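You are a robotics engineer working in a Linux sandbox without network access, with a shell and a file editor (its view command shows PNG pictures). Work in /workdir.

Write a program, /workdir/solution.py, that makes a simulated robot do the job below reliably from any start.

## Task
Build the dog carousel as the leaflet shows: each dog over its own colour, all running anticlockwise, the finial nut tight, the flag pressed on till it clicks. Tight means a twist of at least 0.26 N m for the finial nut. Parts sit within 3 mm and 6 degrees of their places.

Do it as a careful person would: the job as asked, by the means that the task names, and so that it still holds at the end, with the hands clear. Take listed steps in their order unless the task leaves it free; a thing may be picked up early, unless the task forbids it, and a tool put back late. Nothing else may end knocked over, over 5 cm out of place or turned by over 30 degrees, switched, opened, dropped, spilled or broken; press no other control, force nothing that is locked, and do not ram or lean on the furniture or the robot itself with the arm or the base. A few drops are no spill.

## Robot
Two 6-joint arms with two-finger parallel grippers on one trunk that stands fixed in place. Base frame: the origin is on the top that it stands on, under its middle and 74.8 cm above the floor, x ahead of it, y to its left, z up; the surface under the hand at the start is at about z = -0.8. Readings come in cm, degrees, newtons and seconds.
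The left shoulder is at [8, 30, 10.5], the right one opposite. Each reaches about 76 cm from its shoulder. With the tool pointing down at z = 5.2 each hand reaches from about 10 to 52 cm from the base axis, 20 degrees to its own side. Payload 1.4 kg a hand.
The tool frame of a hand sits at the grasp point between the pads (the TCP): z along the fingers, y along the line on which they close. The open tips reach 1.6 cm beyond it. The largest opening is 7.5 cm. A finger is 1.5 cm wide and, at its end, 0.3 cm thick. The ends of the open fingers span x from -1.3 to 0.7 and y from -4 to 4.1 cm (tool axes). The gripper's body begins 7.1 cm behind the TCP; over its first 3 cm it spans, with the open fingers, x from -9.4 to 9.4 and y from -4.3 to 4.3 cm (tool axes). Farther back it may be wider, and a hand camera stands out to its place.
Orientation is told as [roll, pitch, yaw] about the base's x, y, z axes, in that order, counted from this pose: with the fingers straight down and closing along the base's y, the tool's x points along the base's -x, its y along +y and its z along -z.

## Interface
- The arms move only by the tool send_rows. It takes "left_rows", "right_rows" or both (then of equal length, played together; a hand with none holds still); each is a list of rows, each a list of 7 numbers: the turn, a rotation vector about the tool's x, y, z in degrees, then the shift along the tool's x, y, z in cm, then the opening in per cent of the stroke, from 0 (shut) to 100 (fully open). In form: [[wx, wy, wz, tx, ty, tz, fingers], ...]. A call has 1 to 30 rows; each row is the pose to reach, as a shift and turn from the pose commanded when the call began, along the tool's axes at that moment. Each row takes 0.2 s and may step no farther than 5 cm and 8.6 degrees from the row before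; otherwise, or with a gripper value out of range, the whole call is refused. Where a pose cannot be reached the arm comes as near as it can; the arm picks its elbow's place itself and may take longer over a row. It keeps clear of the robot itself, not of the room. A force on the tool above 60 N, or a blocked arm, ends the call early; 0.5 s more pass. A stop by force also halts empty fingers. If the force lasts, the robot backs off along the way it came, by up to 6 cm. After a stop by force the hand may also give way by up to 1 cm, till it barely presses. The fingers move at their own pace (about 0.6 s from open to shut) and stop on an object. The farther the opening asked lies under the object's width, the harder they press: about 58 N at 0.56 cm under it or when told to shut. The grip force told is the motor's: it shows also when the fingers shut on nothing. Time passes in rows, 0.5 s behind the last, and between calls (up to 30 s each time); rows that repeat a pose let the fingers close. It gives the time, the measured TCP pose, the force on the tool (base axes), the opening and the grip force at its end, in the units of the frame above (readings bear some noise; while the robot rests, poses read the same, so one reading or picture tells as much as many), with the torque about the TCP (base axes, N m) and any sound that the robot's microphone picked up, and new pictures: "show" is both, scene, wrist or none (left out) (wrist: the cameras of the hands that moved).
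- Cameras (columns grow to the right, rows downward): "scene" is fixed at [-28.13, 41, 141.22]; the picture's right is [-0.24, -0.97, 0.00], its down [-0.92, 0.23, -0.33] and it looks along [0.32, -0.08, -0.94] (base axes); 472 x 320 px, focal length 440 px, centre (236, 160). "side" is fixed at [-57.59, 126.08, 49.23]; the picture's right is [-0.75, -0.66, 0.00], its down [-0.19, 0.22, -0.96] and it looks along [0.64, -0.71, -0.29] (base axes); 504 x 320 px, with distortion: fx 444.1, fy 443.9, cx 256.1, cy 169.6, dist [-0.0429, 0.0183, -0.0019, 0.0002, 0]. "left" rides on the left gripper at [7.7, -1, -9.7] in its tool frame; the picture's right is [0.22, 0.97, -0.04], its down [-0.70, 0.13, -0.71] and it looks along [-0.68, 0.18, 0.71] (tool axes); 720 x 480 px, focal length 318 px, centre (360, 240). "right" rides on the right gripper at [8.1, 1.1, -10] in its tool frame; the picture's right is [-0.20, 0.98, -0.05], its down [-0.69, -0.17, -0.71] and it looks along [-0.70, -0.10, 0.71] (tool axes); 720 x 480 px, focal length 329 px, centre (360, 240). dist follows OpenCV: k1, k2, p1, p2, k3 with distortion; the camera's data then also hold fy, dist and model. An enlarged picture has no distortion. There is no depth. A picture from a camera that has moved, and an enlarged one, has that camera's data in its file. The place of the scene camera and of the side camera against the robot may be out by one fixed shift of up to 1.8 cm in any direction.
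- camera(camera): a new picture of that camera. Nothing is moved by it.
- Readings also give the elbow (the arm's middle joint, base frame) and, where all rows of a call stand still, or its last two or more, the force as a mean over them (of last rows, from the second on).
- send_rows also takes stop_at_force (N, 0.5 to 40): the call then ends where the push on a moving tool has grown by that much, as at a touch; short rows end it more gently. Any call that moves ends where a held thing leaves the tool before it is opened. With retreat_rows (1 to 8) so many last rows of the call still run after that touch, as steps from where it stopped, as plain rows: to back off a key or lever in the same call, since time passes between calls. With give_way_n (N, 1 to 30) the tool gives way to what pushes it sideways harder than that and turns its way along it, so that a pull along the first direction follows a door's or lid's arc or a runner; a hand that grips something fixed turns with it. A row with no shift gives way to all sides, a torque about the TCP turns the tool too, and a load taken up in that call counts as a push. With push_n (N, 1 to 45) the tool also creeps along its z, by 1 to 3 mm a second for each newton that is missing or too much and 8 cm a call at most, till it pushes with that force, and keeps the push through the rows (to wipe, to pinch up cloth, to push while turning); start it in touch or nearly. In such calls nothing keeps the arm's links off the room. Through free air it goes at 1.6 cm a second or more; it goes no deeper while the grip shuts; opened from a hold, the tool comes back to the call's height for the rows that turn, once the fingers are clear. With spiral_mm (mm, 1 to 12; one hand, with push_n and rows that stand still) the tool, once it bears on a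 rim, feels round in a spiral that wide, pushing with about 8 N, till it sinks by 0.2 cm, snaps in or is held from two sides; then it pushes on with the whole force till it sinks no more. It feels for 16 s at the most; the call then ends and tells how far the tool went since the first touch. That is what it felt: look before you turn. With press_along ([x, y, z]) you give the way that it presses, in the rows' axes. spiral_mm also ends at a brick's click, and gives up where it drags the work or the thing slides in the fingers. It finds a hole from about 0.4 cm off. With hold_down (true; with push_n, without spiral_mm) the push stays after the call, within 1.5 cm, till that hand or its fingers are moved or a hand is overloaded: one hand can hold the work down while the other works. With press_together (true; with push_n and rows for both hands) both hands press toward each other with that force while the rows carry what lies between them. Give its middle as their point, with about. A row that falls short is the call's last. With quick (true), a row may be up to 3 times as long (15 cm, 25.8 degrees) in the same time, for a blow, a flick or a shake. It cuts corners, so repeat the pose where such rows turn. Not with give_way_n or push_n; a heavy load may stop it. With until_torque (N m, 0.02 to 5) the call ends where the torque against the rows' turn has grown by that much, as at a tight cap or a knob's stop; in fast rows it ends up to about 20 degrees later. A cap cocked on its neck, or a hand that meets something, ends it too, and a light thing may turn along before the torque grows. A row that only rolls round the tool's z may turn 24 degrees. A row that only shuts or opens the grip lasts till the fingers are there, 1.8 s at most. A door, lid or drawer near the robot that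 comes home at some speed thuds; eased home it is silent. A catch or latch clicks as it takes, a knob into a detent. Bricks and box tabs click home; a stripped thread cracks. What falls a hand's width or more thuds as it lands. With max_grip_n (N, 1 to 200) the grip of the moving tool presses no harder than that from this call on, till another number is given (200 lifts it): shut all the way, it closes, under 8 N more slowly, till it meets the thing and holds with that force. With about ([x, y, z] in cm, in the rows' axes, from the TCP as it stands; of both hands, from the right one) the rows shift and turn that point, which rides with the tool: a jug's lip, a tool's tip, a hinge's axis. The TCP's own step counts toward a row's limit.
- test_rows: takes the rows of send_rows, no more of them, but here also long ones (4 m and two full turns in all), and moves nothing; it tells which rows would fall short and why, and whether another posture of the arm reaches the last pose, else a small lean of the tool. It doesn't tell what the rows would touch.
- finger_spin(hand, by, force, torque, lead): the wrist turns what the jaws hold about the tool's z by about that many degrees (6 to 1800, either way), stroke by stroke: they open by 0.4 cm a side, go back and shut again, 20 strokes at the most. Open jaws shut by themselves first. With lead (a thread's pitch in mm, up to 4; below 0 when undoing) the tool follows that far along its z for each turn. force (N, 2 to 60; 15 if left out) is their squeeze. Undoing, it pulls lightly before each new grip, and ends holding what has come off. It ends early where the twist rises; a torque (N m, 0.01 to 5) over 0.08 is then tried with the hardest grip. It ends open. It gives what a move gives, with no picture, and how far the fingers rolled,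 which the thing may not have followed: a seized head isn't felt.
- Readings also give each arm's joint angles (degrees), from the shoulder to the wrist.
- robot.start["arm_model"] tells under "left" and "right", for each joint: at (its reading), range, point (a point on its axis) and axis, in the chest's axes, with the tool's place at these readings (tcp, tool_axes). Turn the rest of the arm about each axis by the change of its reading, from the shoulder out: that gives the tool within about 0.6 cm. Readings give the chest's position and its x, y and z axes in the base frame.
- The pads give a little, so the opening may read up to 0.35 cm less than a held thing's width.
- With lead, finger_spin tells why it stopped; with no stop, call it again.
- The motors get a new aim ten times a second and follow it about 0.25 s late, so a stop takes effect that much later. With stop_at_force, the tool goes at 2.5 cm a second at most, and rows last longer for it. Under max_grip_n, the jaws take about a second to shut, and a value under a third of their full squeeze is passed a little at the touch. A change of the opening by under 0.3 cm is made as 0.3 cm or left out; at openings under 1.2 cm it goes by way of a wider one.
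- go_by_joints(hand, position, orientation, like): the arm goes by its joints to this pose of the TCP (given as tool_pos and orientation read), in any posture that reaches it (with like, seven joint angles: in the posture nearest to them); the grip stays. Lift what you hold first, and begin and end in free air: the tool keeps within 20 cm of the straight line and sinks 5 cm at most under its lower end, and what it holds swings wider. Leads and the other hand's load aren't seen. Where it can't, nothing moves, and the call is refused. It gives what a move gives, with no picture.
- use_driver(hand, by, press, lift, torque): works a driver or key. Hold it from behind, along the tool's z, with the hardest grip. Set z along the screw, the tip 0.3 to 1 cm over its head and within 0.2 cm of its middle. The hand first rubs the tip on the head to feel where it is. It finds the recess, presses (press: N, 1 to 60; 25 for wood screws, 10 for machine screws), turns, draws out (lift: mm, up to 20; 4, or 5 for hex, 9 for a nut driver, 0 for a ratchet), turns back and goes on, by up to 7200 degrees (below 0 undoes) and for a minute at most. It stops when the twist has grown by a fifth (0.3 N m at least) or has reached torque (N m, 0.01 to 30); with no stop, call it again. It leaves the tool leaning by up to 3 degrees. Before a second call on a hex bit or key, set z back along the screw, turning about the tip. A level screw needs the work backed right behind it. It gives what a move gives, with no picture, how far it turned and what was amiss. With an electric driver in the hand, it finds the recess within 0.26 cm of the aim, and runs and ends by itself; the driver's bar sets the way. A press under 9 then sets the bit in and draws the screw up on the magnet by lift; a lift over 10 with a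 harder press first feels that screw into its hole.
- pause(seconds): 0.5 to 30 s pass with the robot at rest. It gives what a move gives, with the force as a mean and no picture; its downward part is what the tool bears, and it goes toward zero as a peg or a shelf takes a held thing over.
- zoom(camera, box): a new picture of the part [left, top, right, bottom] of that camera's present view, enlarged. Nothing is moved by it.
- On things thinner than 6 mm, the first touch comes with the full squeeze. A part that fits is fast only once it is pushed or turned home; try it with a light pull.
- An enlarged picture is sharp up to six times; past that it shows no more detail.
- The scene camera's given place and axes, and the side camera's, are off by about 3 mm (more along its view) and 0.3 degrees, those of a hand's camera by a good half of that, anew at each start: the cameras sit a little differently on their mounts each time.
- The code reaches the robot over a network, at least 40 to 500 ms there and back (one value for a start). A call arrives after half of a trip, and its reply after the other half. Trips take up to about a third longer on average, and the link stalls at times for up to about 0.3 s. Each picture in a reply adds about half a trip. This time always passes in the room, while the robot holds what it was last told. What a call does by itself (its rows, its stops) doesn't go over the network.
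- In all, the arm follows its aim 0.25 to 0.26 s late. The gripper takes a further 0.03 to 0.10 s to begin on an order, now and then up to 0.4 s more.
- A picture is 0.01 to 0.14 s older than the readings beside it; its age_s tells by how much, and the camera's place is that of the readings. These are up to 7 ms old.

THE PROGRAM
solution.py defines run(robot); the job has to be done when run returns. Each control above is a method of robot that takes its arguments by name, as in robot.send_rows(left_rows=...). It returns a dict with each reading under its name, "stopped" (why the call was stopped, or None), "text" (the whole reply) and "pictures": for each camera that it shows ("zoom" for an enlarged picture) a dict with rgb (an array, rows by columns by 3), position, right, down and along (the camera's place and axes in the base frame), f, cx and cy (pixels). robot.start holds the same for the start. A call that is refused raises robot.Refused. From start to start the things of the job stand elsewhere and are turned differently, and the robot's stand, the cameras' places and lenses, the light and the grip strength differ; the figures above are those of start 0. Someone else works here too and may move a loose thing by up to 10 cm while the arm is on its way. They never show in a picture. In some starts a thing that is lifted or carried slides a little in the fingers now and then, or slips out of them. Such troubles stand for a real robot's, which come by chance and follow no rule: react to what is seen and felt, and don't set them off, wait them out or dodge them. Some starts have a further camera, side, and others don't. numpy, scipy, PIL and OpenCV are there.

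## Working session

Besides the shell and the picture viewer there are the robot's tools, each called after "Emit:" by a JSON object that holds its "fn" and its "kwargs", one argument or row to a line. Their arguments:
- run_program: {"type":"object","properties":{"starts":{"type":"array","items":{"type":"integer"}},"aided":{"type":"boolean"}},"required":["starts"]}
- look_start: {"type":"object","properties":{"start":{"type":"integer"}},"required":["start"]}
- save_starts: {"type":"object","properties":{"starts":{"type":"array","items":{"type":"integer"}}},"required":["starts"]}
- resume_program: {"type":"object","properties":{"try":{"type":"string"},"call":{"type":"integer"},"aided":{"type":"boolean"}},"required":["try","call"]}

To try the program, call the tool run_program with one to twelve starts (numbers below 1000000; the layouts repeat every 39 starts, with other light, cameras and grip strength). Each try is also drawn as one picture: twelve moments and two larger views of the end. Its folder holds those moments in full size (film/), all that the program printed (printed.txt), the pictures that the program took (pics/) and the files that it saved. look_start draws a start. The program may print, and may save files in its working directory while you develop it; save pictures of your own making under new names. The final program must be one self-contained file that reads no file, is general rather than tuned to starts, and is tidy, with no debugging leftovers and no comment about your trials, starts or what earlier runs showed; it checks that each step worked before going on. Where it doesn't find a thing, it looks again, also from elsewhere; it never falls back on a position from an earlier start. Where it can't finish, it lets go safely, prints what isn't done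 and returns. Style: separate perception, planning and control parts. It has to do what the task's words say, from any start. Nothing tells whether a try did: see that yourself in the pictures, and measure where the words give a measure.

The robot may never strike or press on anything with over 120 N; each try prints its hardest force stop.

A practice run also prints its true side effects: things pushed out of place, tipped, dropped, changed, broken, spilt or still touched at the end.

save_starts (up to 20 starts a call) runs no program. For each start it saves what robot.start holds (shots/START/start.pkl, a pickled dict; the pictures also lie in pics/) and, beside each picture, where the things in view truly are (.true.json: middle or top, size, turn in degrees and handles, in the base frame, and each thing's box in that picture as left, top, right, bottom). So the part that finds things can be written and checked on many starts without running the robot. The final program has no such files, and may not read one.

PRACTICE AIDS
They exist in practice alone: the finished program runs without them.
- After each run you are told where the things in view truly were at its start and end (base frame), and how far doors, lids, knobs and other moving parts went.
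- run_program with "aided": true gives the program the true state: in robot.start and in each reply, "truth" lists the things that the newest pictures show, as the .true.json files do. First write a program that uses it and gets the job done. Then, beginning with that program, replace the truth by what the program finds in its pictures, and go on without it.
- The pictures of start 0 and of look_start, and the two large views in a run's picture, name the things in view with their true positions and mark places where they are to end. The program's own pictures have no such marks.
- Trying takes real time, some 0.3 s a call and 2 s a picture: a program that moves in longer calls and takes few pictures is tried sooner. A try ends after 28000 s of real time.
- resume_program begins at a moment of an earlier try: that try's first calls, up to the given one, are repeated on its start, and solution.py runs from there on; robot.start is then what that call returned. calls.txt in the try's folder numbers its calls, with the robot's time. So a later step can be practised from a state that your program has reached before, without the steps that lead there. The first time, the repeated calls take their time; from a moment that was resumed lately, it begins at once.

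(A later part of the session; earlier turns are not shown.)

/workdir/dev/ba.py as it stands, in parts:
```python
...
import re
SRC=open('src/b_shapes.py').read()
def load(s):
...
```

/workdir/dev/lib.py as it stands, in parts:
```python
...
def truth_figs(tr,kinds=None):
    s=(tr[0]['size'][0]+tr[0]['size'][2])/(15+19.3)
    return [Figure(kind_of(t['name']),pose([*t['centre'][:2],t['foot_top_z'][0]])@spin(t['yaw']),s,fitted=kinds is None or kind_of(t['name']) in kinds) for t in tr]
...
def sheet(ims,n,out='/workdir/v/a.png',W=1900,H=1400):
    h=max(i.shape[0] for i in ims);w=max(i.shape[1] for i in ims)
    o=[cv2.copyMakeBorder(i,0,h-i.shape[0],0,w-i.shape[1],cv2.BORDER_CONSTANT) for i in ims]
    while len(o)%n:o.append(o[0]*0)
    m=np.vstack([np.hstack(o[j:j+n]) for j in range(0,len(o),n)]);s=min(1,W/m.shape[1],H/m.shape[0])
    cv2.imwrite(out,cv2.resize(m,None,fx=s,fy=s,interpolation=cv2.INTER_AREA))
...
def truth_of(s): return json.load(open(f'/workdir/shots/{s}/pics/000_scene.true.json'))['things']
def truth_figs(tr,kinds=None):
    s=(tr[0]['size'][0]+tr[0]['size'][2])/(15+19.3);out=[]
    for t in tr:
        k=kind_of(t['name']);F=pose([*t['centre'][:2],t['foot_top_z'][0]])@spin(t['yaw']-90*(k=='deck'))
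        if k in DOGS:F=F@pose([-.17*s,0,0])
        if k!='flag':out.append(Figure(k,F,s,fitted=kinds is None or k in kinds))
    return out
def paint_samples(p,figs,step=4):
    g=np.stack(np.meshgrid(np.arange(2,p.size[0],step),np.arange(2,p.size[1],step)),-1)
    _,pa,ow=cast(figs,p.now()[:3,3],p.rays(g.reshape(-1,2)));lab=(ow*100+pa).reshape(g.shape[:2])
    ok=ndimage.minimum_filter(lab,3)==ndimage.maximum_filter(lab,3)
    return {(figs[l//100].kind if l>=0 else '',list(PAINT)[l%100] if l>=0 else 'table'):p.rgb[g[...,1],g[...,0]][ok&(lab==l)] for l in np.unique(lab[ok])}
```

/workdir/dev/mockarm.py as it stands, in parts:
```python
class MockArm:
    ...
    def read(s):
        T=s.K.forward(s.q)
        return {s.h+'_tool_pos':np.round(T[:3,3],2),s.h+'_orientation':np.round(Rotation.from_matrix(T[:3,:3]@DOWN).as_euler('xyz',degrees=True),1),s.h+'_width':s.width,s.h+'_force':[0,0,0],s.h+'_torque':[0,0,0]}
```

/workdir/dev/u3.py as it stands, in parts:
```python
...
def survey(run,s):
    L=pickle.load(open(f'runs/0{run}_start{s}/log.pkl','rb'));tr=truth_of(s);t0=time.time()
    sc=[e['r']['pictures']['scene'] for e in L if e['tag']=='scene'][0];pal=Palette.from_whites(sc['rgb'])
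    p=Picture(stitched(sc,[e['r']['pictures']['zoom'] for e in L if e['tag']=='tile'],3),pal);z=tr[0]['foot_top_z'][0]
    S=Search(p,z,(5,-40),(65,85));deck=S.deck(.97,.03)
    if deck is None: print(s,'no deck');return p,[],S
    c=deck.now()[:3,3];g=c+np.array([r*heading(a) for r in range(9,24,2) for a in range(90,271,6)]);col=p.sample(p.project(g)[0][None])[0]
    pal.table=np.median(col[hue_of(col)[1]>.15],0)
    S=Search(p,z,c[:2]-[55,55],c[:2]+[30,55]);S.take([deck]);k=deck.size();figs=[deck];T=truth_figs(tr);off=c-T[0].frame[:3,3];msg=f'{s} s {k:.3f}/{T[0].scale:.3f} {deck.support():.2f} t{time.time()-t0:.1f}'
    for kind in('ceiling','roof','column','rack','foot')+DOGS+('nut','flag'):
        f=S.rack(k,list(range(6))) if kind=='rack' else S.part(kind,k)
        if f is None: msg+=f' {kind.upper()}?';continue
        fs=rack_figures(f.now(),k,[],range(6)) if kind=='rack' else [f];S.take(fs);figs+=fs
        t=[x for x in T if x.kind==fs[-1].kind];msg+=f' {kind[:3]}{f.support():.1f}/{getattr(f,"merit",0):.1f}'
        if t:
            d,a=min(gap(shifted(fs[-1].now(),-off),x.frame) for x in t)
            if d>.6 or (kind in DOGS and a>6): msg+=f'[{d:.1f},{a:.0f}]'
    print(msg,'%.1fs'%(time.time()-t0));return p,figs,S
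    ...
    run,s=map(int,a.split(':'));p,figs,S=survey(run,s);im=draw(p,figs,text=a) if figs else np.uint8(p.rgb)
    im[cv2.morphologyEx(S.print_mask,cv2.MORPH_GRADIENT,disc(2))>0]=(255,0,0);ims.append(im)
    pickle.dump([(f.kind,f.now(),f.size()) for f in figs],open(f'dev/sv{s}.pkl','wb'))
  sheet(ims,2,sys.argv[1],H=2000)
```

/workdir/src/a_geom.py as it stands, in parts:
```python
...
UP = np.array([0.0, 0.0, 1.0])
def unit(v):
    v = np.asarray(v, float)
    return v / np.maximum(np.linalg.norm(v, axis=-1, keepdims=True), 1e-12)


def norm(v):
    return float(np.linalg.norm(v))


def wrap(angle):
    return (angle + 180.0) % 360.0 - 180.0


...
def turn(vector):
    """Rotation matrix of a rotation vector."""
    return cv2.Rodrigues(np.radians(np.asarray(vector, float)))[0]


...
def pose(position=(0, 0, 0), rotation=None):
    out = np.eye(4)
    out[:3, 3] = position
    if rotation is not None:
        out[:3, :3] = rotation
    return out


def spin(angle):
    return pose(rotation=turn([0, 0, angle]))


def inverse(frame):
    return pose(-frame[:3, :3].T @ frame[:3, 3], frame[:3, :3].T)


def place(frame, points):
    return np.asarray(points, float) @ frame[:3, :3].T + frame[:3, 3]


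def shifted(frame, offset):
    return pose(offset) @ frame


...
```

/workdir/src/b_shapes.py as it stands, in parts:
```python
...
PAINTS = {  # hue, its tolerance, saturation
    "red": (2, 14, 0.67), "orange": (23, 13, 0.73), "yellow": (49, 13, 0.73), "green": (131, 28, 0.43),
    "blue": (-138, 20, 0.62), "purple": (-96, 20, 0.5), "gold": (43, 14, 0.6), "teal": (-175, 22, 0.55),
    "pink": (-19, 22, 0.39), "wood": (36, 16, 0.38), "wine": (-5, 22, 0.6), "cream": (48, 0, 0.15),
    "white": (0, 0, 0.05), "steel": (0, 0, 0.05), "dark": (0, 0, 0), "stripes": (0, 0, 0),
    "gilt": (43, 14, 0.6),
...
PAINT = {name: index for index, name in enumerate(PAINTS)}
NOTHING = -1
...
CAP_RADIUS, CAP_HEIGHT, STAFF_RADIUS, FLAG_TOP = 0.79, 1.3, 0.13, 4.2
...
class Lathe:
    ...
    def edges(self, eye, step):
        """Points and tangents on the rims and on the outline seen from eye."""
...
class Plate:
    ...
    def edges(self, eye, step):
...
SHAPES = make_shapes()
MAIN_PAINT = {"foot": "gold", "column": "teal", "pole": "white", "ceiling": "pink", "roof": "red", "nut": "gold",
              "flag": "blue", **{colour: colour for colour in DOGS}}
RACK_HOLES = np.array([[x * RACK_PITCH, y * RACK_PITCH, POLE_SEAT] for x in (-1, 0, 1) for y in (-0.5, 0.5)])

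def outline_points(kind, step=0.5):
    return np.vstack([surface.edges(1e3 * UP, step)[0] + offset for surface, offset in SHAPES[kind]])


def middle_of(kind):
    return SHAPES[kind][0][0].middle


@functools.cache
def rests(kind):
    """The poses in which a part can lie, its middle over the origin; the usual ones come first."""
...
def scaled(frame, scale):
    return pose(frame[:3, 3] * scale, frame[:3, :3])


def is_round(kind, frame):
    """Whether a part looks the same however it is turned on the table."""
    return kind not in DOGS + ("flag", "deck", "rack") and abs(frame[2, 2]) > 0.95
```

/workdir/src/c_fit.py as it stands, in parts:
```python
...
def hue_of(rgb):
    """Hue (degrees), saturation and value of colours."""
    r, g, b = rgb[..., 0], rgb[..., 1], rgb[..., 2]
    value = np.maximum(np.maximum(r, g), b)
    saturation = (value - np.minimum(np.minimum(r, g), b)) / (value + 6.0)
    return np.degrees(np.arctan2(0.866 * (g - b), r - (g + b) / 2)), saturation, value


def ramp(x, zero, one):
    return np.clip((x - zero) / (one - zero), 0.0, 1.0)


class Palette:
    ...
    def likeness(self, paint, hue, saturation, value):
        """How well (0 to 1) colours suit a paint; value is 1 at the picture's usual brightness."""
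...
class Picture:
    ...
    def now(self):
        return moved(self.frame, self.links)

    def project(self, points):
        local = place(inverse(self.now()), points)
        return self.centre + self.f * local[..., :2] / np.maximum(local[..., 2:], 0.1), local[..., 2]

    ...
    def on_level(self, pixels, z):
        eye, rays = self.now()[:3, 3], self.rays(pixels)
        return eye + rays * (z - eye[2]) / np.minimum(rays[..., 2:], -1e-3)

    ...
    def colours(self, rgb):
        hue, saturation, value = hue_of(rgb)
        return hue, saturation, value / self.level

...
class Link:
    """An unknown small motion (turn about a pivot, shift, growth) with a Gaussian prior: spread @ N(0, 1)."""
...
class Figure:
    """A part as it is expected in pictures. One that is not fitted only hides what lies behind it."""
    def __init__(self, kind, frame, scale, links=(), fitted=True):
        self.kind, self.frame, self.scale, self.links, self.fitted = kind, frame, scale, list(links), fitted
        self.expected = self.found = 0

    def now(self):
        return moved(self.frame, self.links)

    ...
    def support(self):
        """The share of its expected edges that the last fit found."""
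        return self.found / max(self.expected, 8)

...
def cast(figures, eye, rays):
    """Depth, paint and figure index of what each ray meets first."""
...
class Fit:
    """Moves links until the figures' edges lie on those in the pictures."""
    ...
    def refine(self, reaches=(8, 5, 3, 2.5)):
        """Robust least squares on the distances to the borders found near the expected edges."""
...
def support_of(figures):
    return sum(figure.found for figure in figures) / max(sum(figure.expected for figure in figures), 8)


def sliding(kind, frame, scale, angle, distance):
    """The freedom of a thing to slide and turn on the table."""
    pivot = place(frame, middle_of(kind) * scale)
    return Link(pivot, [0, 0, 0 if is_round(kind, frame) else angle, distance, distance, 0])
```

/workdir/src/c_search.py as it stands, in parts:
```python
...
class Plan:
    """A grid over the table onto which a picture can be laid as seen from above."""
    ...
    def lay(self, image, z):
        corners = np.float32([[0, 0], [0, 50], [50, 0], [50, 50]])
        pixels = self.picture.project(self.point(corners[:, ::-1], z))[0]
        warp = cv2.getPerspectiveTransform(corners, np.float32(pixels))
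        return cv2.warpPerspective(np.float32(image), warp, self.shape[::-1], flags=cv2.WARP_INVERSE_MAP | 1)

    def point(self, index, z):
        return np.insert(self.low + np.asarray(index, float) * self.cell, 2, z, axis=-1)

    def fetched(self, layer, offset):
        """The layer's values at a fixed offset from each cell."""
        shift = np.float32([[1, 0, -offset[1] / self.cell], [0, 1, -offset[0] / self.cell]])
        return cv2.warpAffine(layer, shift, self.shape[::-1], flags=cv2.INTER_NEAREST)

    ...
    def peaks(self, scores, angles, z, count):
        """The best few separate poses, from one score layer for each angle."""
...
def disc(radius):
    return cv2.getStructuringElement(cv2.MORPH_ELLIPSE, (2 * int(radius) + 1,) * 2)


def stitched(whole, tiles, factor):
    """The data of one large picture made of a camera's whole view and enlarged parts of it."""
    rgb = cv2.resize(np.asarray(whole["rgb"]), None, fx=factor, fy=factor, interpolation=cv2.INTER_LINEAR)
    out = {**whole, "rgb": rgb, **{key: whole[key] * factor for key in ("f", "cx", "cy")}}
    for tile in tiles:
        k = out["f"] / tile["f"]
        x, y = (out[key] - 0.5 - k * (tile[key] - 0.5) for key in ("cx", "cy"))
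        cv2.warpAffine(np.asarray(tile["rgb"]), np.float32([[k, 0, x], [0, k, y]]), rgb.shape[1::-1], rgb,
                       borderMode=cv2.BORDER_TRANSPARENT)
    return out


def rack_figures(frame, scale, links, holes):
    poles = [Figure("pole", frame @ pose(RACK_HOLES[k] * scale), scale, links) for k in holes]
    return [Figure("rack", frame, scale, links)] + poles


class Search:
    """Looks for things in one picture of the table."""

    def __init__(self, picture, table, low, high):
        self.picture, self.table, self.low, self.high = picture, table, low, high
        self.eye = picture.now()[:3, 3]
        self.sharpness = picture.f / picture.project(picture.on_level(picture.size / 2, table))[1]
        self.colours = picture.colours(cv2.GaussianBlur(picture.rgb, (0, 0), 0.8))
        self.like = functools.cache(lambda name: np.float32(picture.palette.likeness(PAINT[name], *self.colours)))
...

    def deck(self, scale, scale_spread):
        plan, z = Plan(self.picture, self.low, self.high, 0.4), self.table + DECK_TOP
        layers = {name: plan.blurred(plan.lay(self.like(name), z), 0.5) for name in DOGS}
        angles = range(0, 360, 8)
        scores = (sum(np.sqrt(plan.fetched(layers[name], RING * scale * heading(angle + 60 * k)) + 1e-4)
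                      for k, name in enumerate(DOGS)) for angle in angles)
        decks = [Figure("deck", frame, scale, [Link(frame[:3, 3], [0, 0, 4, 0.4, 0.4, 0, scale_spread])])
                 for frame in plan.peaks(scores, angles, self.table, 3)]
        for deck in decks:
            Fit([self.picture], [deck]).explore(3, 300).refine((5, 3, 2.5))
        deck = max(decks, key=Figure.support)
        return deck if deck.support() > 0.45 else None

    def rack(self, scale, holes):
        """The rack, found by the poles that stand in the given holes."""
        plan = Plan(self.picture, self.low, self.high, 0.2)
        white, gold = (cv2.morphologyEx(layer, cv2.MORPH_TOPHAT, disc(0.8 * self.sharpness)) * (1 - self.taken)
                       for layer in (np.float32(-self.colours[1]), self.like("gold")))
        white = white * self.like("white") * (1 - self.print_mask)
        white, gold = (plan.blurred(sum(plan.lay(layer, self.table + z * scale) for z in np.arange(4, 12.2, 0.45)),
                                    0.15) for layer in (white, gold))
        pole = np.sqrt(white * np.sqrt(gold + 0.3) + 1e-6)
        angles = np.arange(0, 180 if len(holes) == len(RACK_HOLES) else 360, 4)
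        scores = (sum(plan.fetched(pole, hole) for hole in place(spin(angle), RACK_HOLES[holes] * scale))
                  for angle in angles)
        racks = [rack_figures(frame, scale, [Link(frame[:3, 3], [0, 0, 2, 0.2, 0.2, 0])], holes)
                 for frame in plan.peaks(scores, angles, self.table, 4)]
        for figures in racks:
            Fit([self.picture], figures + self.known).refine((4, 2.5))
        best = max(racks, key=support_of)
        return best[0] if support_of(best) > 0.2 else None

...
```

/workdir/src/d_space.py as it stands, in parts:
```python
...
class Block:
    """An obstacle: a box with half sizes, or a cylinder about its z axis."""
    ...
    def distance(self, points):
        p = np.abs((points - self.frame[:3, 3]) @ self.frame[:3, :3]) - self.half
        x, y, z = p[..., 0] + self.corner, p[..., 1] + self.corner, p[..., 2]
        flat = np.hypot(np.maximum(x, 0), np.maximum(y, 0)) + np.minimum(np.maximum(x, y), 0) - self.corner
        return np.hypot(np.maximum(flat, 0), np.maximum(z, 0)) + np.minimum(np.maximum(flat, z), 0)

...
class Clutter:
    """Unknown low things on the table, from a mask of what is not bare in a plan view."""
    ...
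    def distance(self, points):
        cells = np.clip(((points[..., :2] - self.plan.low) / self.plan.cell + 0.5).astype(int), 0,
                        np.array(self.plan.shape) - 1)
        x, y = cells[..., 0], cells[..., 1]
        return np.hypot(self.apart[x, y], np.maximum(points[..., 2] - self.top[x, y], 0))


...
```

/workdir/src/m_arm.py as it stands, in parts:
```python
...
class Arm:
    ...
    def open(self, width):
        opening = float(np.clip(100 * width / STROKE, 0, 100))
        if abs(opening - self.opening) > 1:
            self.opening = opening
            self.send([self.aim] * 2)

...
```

```bash
cd /workdir && export OMP_NUM_THREADS=1 && python3 - <<'E'
s=open('src/c_search.py').read()
s=s.replace('''        cv2.warpAffine(np.asarray(tile["rgb"]), np.float32([[k, 0, x], [0, k, y]]), rgb.shape[1::-1], rgb,
                       borderMode=cv2.BORDER_TRANSPARENT)
''','''        patch, warp = np.float32(tile["rgb"]), np.float32([[k, 0, x], [0, k, y]])
        under = cv2.warpAffine(rgb, warp, patch.shape[1::-1], flags=cv2.WARP_INVERSE_MAP)
        patch *= np.median((under[::4, ::4] + 1) / (patch[::4, ::4] + 1), (0, 1))
        cv2.warpAffine(patch, warp, rgb.shape[1::-1], rgb, borderMode=cv2.BORDER_TRANSPARENT)
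''').replace('cv2.resize(np.asarray(whole["rgb"])','cv2.resize(np.float32(whole["rgb"])')
open('src/c_search.py','w').write(s)
E
cat > dev/u14.py <<'E'
__name__='x';exec(open('dev/u3.py').read())
ims=[]
for run,s in((13,6),(12,119),(13,31)):
    p,figs,S=survey(run,s);T=truth_figs(truth_of(s));off=figs[0].now()[:3,3]-T[0].frame[:3,3];f=[t for t in T if t.kind=='foot'][0];f.frame=shifted(f.frame,off)
    c=paint_samples(p,[f],2);print('table',np.array(hue_of(p.palette.table)),{k:(np.median(hue_of(v),1),np.std(hue_of(v),1)) for k,v in c.items() if k[0]})
    u=p.project((f.frame[:3,3]+figs[0].now()[:3,3])/2)[0].astype(int);x,y=np.clip(u-[300,230],0,p.size-[600,460]);sl=np.s_[y:y+460,x:x+600]
    ims+=[np.clip(p.rgb[sl][...,::-1]*150/p.level,0,255).astype(np.uint8),cv2.cvtColor(np.uint8(255*S.like('gold')[sl]),8),cv2.cvtColor(np.uint8(255*ramp(S.colours[1],.3,.8)[sl]),8)]
sheet(ims,3)
E
python3 dev/u14.py
```

```text
6 s 1.007/1.000 0.93 t2.0 cei0.9/1.8 roo1.0/1.8 col0.7/1.4 rac0.9/0.0 FOOT? red1.0/1.6 ora1.0/1.7 yel0.9/1.6 gre0.9/1.7 blu1.0/1.8 pur0.9/1.6 NUT? fla0.8/1.6 6.8s
table [49.57  0.44 85.11] {('foot', 'gilt'): (array([ 42.09,   0.53, 112.29], dtype=float32), array([0.67, 0.01, 3.33], dtype=float32))}
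119 s 0.998/0.988 0.90 t1.9 cei0.9/1.6 roo0.9/1.8 COLUMN? rac0.7/0.0 foo0.8/1.7 red1.0/1.8 ora1.0/1.8 yel1.0/1.8 gre0.9/1.8 blu1.0/1.8 pur1.0/1.7 nut0.9/1.6 fla0.8/1.5 6.1s
table [ 44.8    0.42 116.35] {('foot', 'gilt'): (array([ 45.29,   0.59, 127.98], dtype=float32), array([ 0.72,  0.03, 12.53], dtype=float32))}
31 s 0.945/0.933 0.89 t1.7 cei0.9/1.8 roo1.0/1.9 col0.6/1.4 rac0.2/0.0 foo0.9/1.7 red1.0/1.8 ora1.0/1.9[2.7,180] yel0.9/1.7[2.7,180] gre1.0/1.7[2.7,175] blu0.8/1.6[24.1,177] pur0.9/1.6 nut0.8/1.5 FLAG? 6.1s
table [ 44.75   0.38 173.31] {('foot', 'gilt'): (array([ 46.25,   0.57, 219.33], dtype=float32), array([ 0.58,  0.02, 13.38], dtype=float32))}
```

View /workdir/v/a.png

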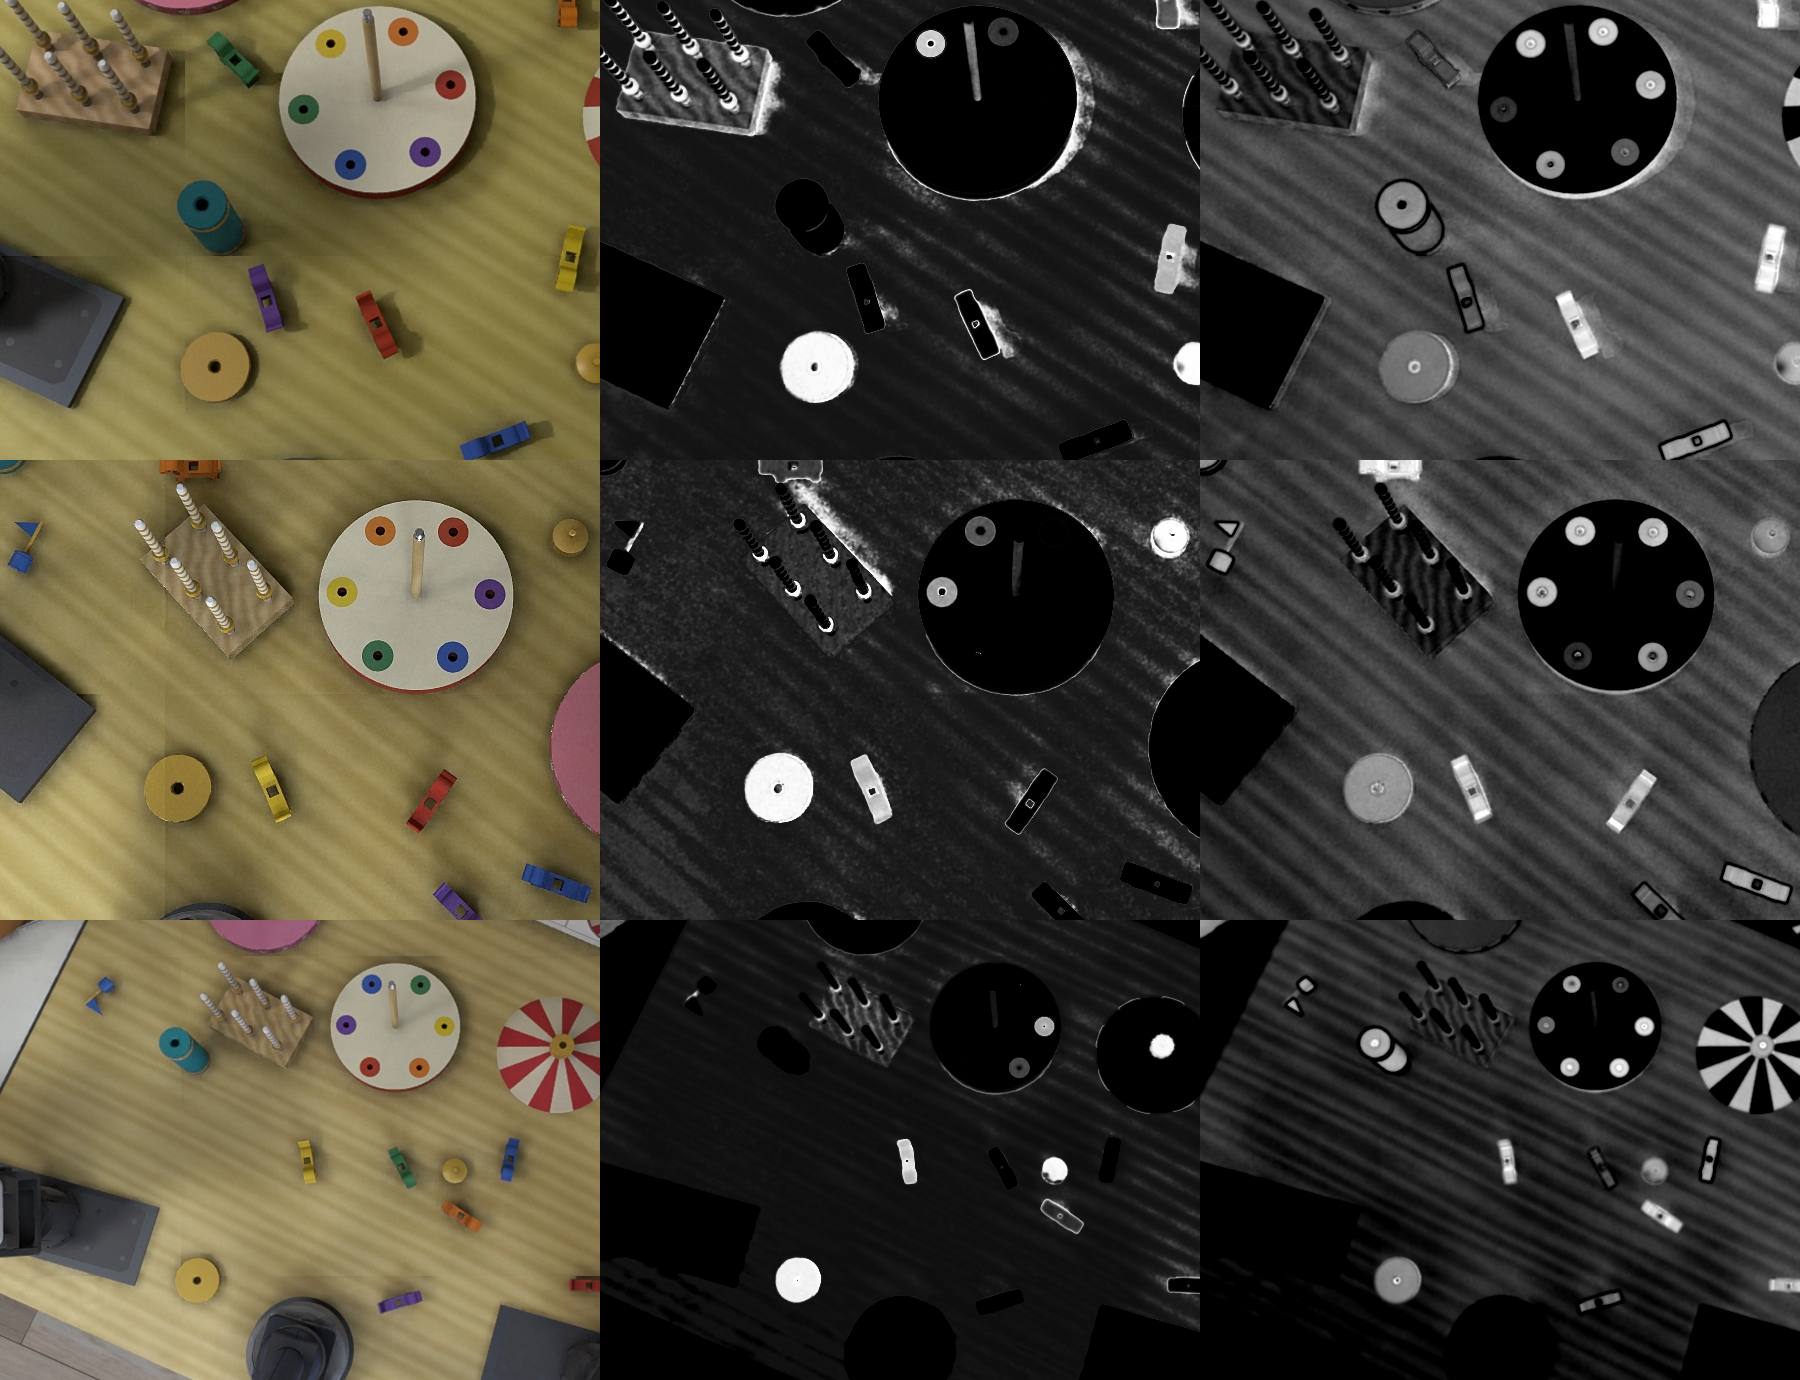

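```bash
cd /workdir && export OMP_NUM_THREADS=1 && python3 - <<'E'
s=open('src/c_search.py').read()
a=s.index('class Search:')
s=s[:a]+'''def alike(name):
    """Bit mask of the paints that may be mistaken for this one."""
    def near(a, b):
        if "stripes" in (a, b):
            return a == b or any(near(a if b == "stripes" else b, other) for other in ("red", "cream"))
        (hue, coloured, _), (other_hue, other_coloured, _) = PAINTS[a], PAINTS[b]
        return abs(wrap(hue - other_hue)) < 45 if coloured and other_coloured else coloured == other_coloured
    return sum(1 << PAINT[other] for other in PAINTS if near(name, other))


class Search:
    """Looks for things in one picture of the table."""

    def __init__(self, picture, table, low, high, hidden=None):
        self.picture, self.table, self.low, self.high = picture, table, low, high
        self.eye = picture.now()[:3, 3]
        self.sharpness = picture.f / picture.project(picture.on_level(picture.size / 2, table))[1]
        self.colours = picture.colours(cv2.GaussianBlur(picture.rgb, (0, 0), 0.8))
        self.likeness = functools.cache(lambda name: np.float32(picture.palette.likeness(PAINT[name], *self.colours)))
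        self.taken = np.zeros(picture.rgb.shape[:2], np.int32) if hidden is None else -np.int32(hidden)
        self.known, self.walls = [], []

    def like(self, name):
        """How well each pixel suits a paint that no known thing accounts for."""
        return self.likeness(name) * (self.taken & alike(name) == 0)

    def take(self, figures):
        """Marks things as known, so that nothing else is taken for them."""
        for figure in figures:
            self.known.append(Figure(figure.kind, figure.now(), figure.size(), fitted=False))
            pixels, depth = self.picture.project(place(figure.now(), outline_points(figure.kind) * figure.size()))
            low, high = np.clip([pixels.min(0) - 6, pixels.max(0) + 7], 0, self.picture.size).astype(int)
            grid = np.mgrid[low[0]:high[0]:2, low[1]:high[1]:2].reshape(2, -1).T
            paints = cast([figure], self.eye, self.picture.rays(grid))[1]
            for paint in np.unique(paints[paints != NOTHING]) if depth.min() > 2 else []:
                patch = np.zeros((high - low)[::-1], np.uint8)
                patch[tuple((grid[paints == paint] - low).T[::-1])] = 1
                patch = cv2.dilate(patch, disc(max(2, 0.35 * self.sharpness)))
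                self.taken[low[1]:high[1], low[0]:high[0]] |= np.int32(patch) << paint

'''+s[s.index('    def deck(self'):s.index('    def rack(self')]+'''    def leaflets(self, deck):
        """Blocks for the sheets that lean behind the deck, found by their lower edges."""
        plan = Plan(self.picture, deck[:2] - 70, deck[:2] + 70, 0.5)
        _, saturation, value = self.colours
        paper = plan.lay(ramp(saturation / hue_of(self.picture.palette.table)[1], 0.7, 0.4) * ramp(value, 0.4, 0.7), self.table)
        bare = plan.lay(self._table_like(), self.table)
        found = []
        for angle in range(-44, 45, 2):
            upright = cv2.getRotationMatrix2D((140, 140), -angle, 1)
            behind, before = (cv2.warpAffine(layer, upright, (280, 280), flags=cv2.WARP_INVERSE_MAP | 1)
                              for layer in (paper, bare))
            edge = cv2.blur(behind[159:224] * before[154:219], (72, 1))
            found += [(edge[row, column], angle, deck + place(spin(angle), [row / 2 + 8.2, column / 2 - 70, 0]))
                      for column, row in enumerate(edge.argmax(0)) if edge[row, column] > 0.3]
        kept = []
        for _, angle, middle in sorted(found, key=lambda edge: -edge[0]):
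            if all((np.abs(place(inverse(frame), middle)[:2]) > [7, 32]).any() for frame in kept):
                kept.append(pose(middle) @ spin(angle))
        self.walls = [Block(frame @ pose(rotation=turn([0, 26, 0])) @ pose([2, 0, 15]), [2, 20, 15]) for frame in kept]
        return self.walls

    def clutter(self):
        """Whatever else lies about."""
        value = np.float32(self.colours[2])
        reach = disc(max(1, 0.2 * self.sharpness))
        odd = ~self._table_like() | (cv2.erode(value, reach) < 0.55 * cv2.dilate(value, reach))
        odd &= cv2.dilate(np.uint8(self.taken != 0), disc(0.7 * self.sharpness)) == 0
        plan = Plan(self.picture, self.low, self.high, 0.5)
        return Clutter(plan, plan.blurred(plan.lay(odd, self.table + 1.0), 0.5) > 0.35, self.table)

    def _table_like(self):
        hue, saturation, _ = self.colours
        own_hue, own, _ = hue_of(self.picture.palette.table)
        return (np.abs(wrap(hue - own_hue)) * own < 6) & (saturation > 0.45 * own) & (saturation < own + 0.22)

    def _bands(self):
        """Thin white and thin gold streaks, as on the poles."""
        reach = disc(0.8 * self.sharpness)
        return (cv2.morphologyEx(np.float32(-self.colours[1]), cv2.MORPH_TOPHAT, reach) * self.like("white"),
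                cv2.morphologyEx(self.like("gold"), cv2.MORPH_TOPHAT, reach))

    def rack(self, scale, holes):
        """The rack, found by the poles that stand in the given holes."""
        plan = Plan(self.picture, self.low, self.high, 0.2)
        white, gold = (plan.blurred(sum(plan.lay(layer, self.table + z * scale) for z in np.arange(4, 12.2, 0.45)),
                                    0.15) for layer in self._bands())
        pole = np.sqrt(white * np.sqrt(gold + 0.3) + 1e-6)
        angles = np.arange(0, 180 if len(holes) == len(RACK_HOLES) else 360, 4)
        scores = (sum(plan.fetched(pole, hole) for hole in place(spin(angle), RACK_HOLES[holes] * scale))
                  for angle in angles)
        racks = [rack_figures(frame, scale, [Link(frame[:3, 3], [0, 0, 2, 0.2, 0.2, 0])], holes)
                 for frame in plan.peaks(scores, angles, self.table, 12) if self._open(frame[:3, 3])][:4]
        for figures in racks:
            Fit([self.picture], figures + self.known).refine((4, 2.5))
        best = max(racks, key=support_of, default=[])
        return best[0] if support_of(best) > 0.15 else None

    def part(self, kind, scale, shunned=(), level=None):
        """The loose part of this kind as a fitted figure, or None; level is the height of what it lies on."""
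        level = self.table if level is None else level
        guesses = sorted((guess for spot in self._spots(kind, level, shunned)
                          for guess in self._guesses(kind, scale, spot, level)), key=lambda guess: -guess[0])
        best = None
        for score, frame in guesses[:5]:
            if score > max(0.2, guesses[0][0] - 0.2):
                figure = Figure(kind, frame, scale, [sliding(kind, frame, scale, 6, 0.3)])
                Fit([self.picture], [figure] + self.known).refine((5, 3, 2.5))
                figure.merit = score + figure.support()
                if figure.support() > 0.3 and figure.found > 10 and figure.merit > (best.merit if best else 0.95):
                    best = figure
        return best

    def _open(self, point):
        """Whether a point lies in the searched area with no leaflet before it."""
        sight = point + unit(self.eye - point) * np.arange(0.0, 40.0)[:, None]
        return (((point[:2] > self.low) & (point[:2] < self.high)).all()
                and all(wall.distance(sight).min() > -0.5 for wall in self.walls))

    def _spots(self, kind, level, shunned):
        """Pixels in the middle of patches that have the part's colour and about its size."""
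        shrink = min(1.0, 3.0 / self.sharpness)
        size = SHAPES[kind][0][0].bound * (1.8 if kind == "flag" else 1.0) * self.sharpness * shrink

        def blurred(layer, share):
            small = cv2.resize(layer, None, fx=shrink, fy=shrink, interpolation=cv2.INTER_AREA)
            return cv2.GaussianBlur(small, (0, 0), share * size)

        like = self.like(MAIN_PAINT[kind]) ** 2
        if kind == "pole":
            white, gold = (cv2.GaussianBlur(layer, (0, 0), 0.5 * self.sharpness) for layer in self._bands())
            like = np.sqrt(white * (gold + 0.01))
        answer = blurred(like, 0.45) - blurred(like, 1.0)
        rows, columns = np.nonzero((answer == cv2.dilate(answer, disc(size / 2))) & (answer > 0.1 * answer.max()))
        spots = (np.stack([columns, rows], 1)[np.argsort(-answer[rows, columns])[:60]] + 0.5) / shrink
        return [spot for spot, point in zip(spots, self.picture.on_level(spots, level + 1.0))
                if self._open(point) and all(norm((point - other)[:2]) > 2.5 for other in shunned)][:6]

    def _guesses(self, kind, scale, spot, level):
        """Scores and poses of the part's likeness laid over a spot, for every way that it may lie."""
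        bound = np.linalg.norm(outline_points(kind) - middle_of(kind), axis=1).max()
        half, free = (30, 18) if kind == "pole" else (20, 10)
        step = 1.4 * bound * self.picture.f / self.picture.project(self.picture.on_level(spot, level))[1] / half
        grid = np.float32(spot + step * np.stack(np.mgrid[-half - free:half + free + 1,
                                                          -half - free:half + free + 1][::-1], -1))
        taken = cv2.remap(np.float32(self.taken), grid, None, cv2.INTER_NEAREST).astype(int)
        window = functools.cache(lambda name: cv2.remap(self.likeness(name), grid, None, 1) * (taken & alike(name) == 0))
        rays = self.picture.rays(grid[free:-free, free:-free]).reshape(-1, 3)

        def amount(name, mask):
            return cv2.matchTemplate(window(name), np.float32(mask), cv2.TM_CCORR)

        for rest in rests(kind):
            height = level + place(rest, middle_of(kind))[2] * scale
            doubt = 0.0 if rest[2, 2] > 0.95 or kind in ("flag", "pole") else 0.1 if rest[2, 2] > -0.95 else 0.25
            found = []
            for angle in [0] if is_round(kind, rest) else range(0, 360, 4 if kind == "pole" else 15):
                frame = pose([*self.picture.on_level(spot, height)[:2], level]) @ spin(angle) @ scaled(rest, scale)
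                paints = cast([Figure(kind, frame, scale)], self.eye, rays)[1].reshape(2 * half + 1, -1)
                body = np.uint8(paints != NOTHING)
                ring = cv2.dilate(body, disc(6)) - cv2.dilate(body, disc(1))
                score = sum(amount(list(PAINTS)[p], paints == p) for p in np.unique(paints[body > 0])) / body.sum()
                score -= amount(MAIN_PAINT[kind], ring) / math.sqrt(ring.sum() * body.sum()) + doubt
                y, x = np.unravel_index(score.argmax(), score.shape)
                shift = self.picture.on_level(grid[y + half, x + half], height) - self.picture.on_level(spot, height)
                found.append((float(score[y, x]), shifted(frame, shift)))
            yield from (guess for k, guess in enumerate(found)
                        if guess[0] >= max(found[k - 1][0], found[(k + 1) % len(found)][0]))
'''
open('src/c_search.py','w').write(s)
s=open('src/b_shapes.py').read()
s=s.replace('''def outline_points(''','''@functools.cache
def outline_points(''').replace('''    return SHAPES[kind][0][0].middle''','''    return UP * 0.4 * FLAG_TOP if kind == "flag" else SHAPES[kind][0][0].middle''')
open('src/b_shapes.py','w').write(s)
s=open('src/c_fit.py').read()
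s=s.replace("self.expected = self.found = 0\n\n    def now","self.expected = self.found = self.merit = 0\n\n    def now")
open('src/c_fit.py','w').write(s)
s=open('dev/u3.py').read()
s=s.replace("S.take([deck]);","S.take([deck]);S.leaflets(c);")
s=s.replace("    im[cv2.morphologyEx(S.print_mask,cv2.MORPH_GRADIENT,disc(2))>0]=(255,0,0);ims.append(im)","""    for w in S.walls: cv2.polylines(im,[np.int32(p.project(place(w.frame,w.half*[[-1,-1,-1],[-1,1,-1],[-1,1,1],[-1,-1,1]]))[0])],1,(255,0,0),3)
    C=S.clutter()
    for c in cv2.findContours(np.uint8(C.apart==0),cv2.RETR_LIST,1)[0]: cv2.polylines(im,[np.int32(p.project(C.plan.point(c[:,0,::-1],S.table+1))[0])],1,(255,255,0),2)
    ims.append(im)""").replace("sheet(ims,2,sys.argv[1],H=2000)","sheet(ims,3,sys.argv[1],H=1500)")
open('dev/u3.py','w').write(s)
E
python3 dev/u3.py v/b.png 12:0 12:4 12:70 12:55 & python3 dev/u3.py v/a.png 13:1 13:3 13:6 13:9 13:11 13:31 12:44 12:119 12:25; wait
```

```text
0 s 0.967/0.959 0.94 t2.2 cei0.7/1.4 roo1.0/1.8 col0.8/1.5 rac0.1/0.0 foo0.8/1.6 RED? ora0.9/1.8 yel1.0/1.7 gre0.8/1.6[0.3,178] blu0.5/1.1[27.1,90] PURPLE? nut0.9/1.6 fla0.7/1.4 7.4s
4 s 0.977/0.971 0.94 t2.1 CEILING? roo0.9/1.6 col0.7/1.4 rac0.7/0.0 foo0.8/1.8 red1.0/1.9 ora0.9/1.8 yel0.9/1.8 gre0.9/1.7 blu0.9/1.7 pur0.9/1.7 nut0.7/1.6 fla0.8/1.4 6.4s
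70 s 0.945/0.933 0.97 t2.4 cei0.9/1.7 roo1.0/1.9 col0.6/1.4 rac0.2/0.0 foo0.8/1.8 red0.9/1.8 ora0.9/1.8 yel1.0/1.8 gre0.9/1.7 blu1.0/1.8 pur0.9/1.7 nut0.9/1.8 fla0.7/1.4 6.1s
55 s 0.970/0.959 0.96 t2.5 CEILING? roo1.0/1.9 col0.7/1.4 rac0.8/0.0 foo0.9/1.8 red1.0/1.9 ora0.9/1.9 yel1.0/1.8 gre0.8/1.6 blu0.9/1.7 pur0.9/1.7 nut0.8/1.6 fla0.7/1.3 7.0s
1 s 0.960/0.948 0.87 t2.2 cei0.8/1.8 roo1.0/1.8 col0.7/1.4 rac0.8/0.0 foo1.0/1.8 red0.9/1.8 ora1.0/1.9 yel0.9/1.7 gre0.9/1.6 blu0.9/1.7 pur0.8/1.5 nut0.9/1.5 fla0.7/1.3 6.7s
3 s 0.984/0.974 0.95 t2.1 CEILING? roo1.0/1.9 col0.6/1.3 rac1.0/0.0 foo0.9/1.9 red0.9/1.6 ora1.0/1.7 yel1.0/1.8 gre0.9/1.7 blu1.0/1.8 pur0.9/1.7 nut0.9/1.8 fla0.8/1.5 6.2s
6 s 1.007/1.000 0.93 t1.9 cei0.9/1.8 roo1.0/1.8 col0.7/1.4 rac0.9/0.0 foo0.8/1.6 red1.0/1.6 ora1.0/1.7 yel0.9/1.5 gre0.9/1.7 blu1.0/1.8 pur0.9/1.7 nut0.8/1.6 fla0.8/1.6 6.9s
9 s 0.933/0.927 0.87 t2.1 CEILING? roo0.9/1.8 COLUMN? rac0.9/0.0 foo0.8/1.7 red0.9/1.8 ora0.9/1.8 yel1.0/1.7 gre0.8/1.5 blu0.9/1.6 pur0.9/1.6 nut1.0/1.8 fla0.6/1.1 6.2s
11 s 0.942/0.933 0.90 t2.5 cei0.9/1.8 roo1.0/1.9 col0.6/1.3 rac1.0/0.0 foo0.9/1.8 red0.9/1.7 ora0.9/1.8 yel0.9/1.8 gre0.8/1.6 blu0.9/1.7[0.2,179] pur0.8/1.5 nut0.9/1.6 fla0.7/1.3 7.0s
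31 s 0.945/0.933 0.89 t1.9 cei0.9/1.8 roo1.0/1.9 col0.6/1.4 rac0.2/0.0 foo0.9/1.7 red1.0/1.8 ora1.0/1.8 yel0.8/1.6 gre0.9/1.6 blu0.8/1.6 pur0.9/1.6 nut0.9/1.6 fla0.7/1.3 6.7s
44 s 0.961/0.953 0.93 t2.0 cei0.9/1.9 roo1.0/1.8 col0.6/1.4 rac0.8/0.0 foo0.8/1.8 red1.0/1.7 ora0.9/1.7 yel0.9/1.8 gre0.8/1.6 blu0.9/1.8 pur0.9/1.8 nut0.8/1.6 fla0.6/1.2 6.4s
119 s 0.998/0.988 0.90 t2.0 cei0.9/1.7 roo0.9/1.8 COLUMN? rac0.7/0.0 foo0.8/1.7 red1.0/1.8 ora1.0/1.8 yel1.0/1.8 gre0.9/1.8 blu1.0/1.8 pur1.0/1.7 nut0.9/1.6 fla0.8/1.5 6.1s
25 s 0.947/0.945 0.94 t1.9 cei0.9/1.7 roo0.9/1.7 COLUMN? rac0.9/0.0 foo0.9/1.7 red1.0/1.8 ora0.9/1.8 yel0.9/1.9 gre0.9/1.6 blu0.9/1.7 pur0.8/1.5 nut0.9/1.8 fla0.7/1.3 6.2s
```

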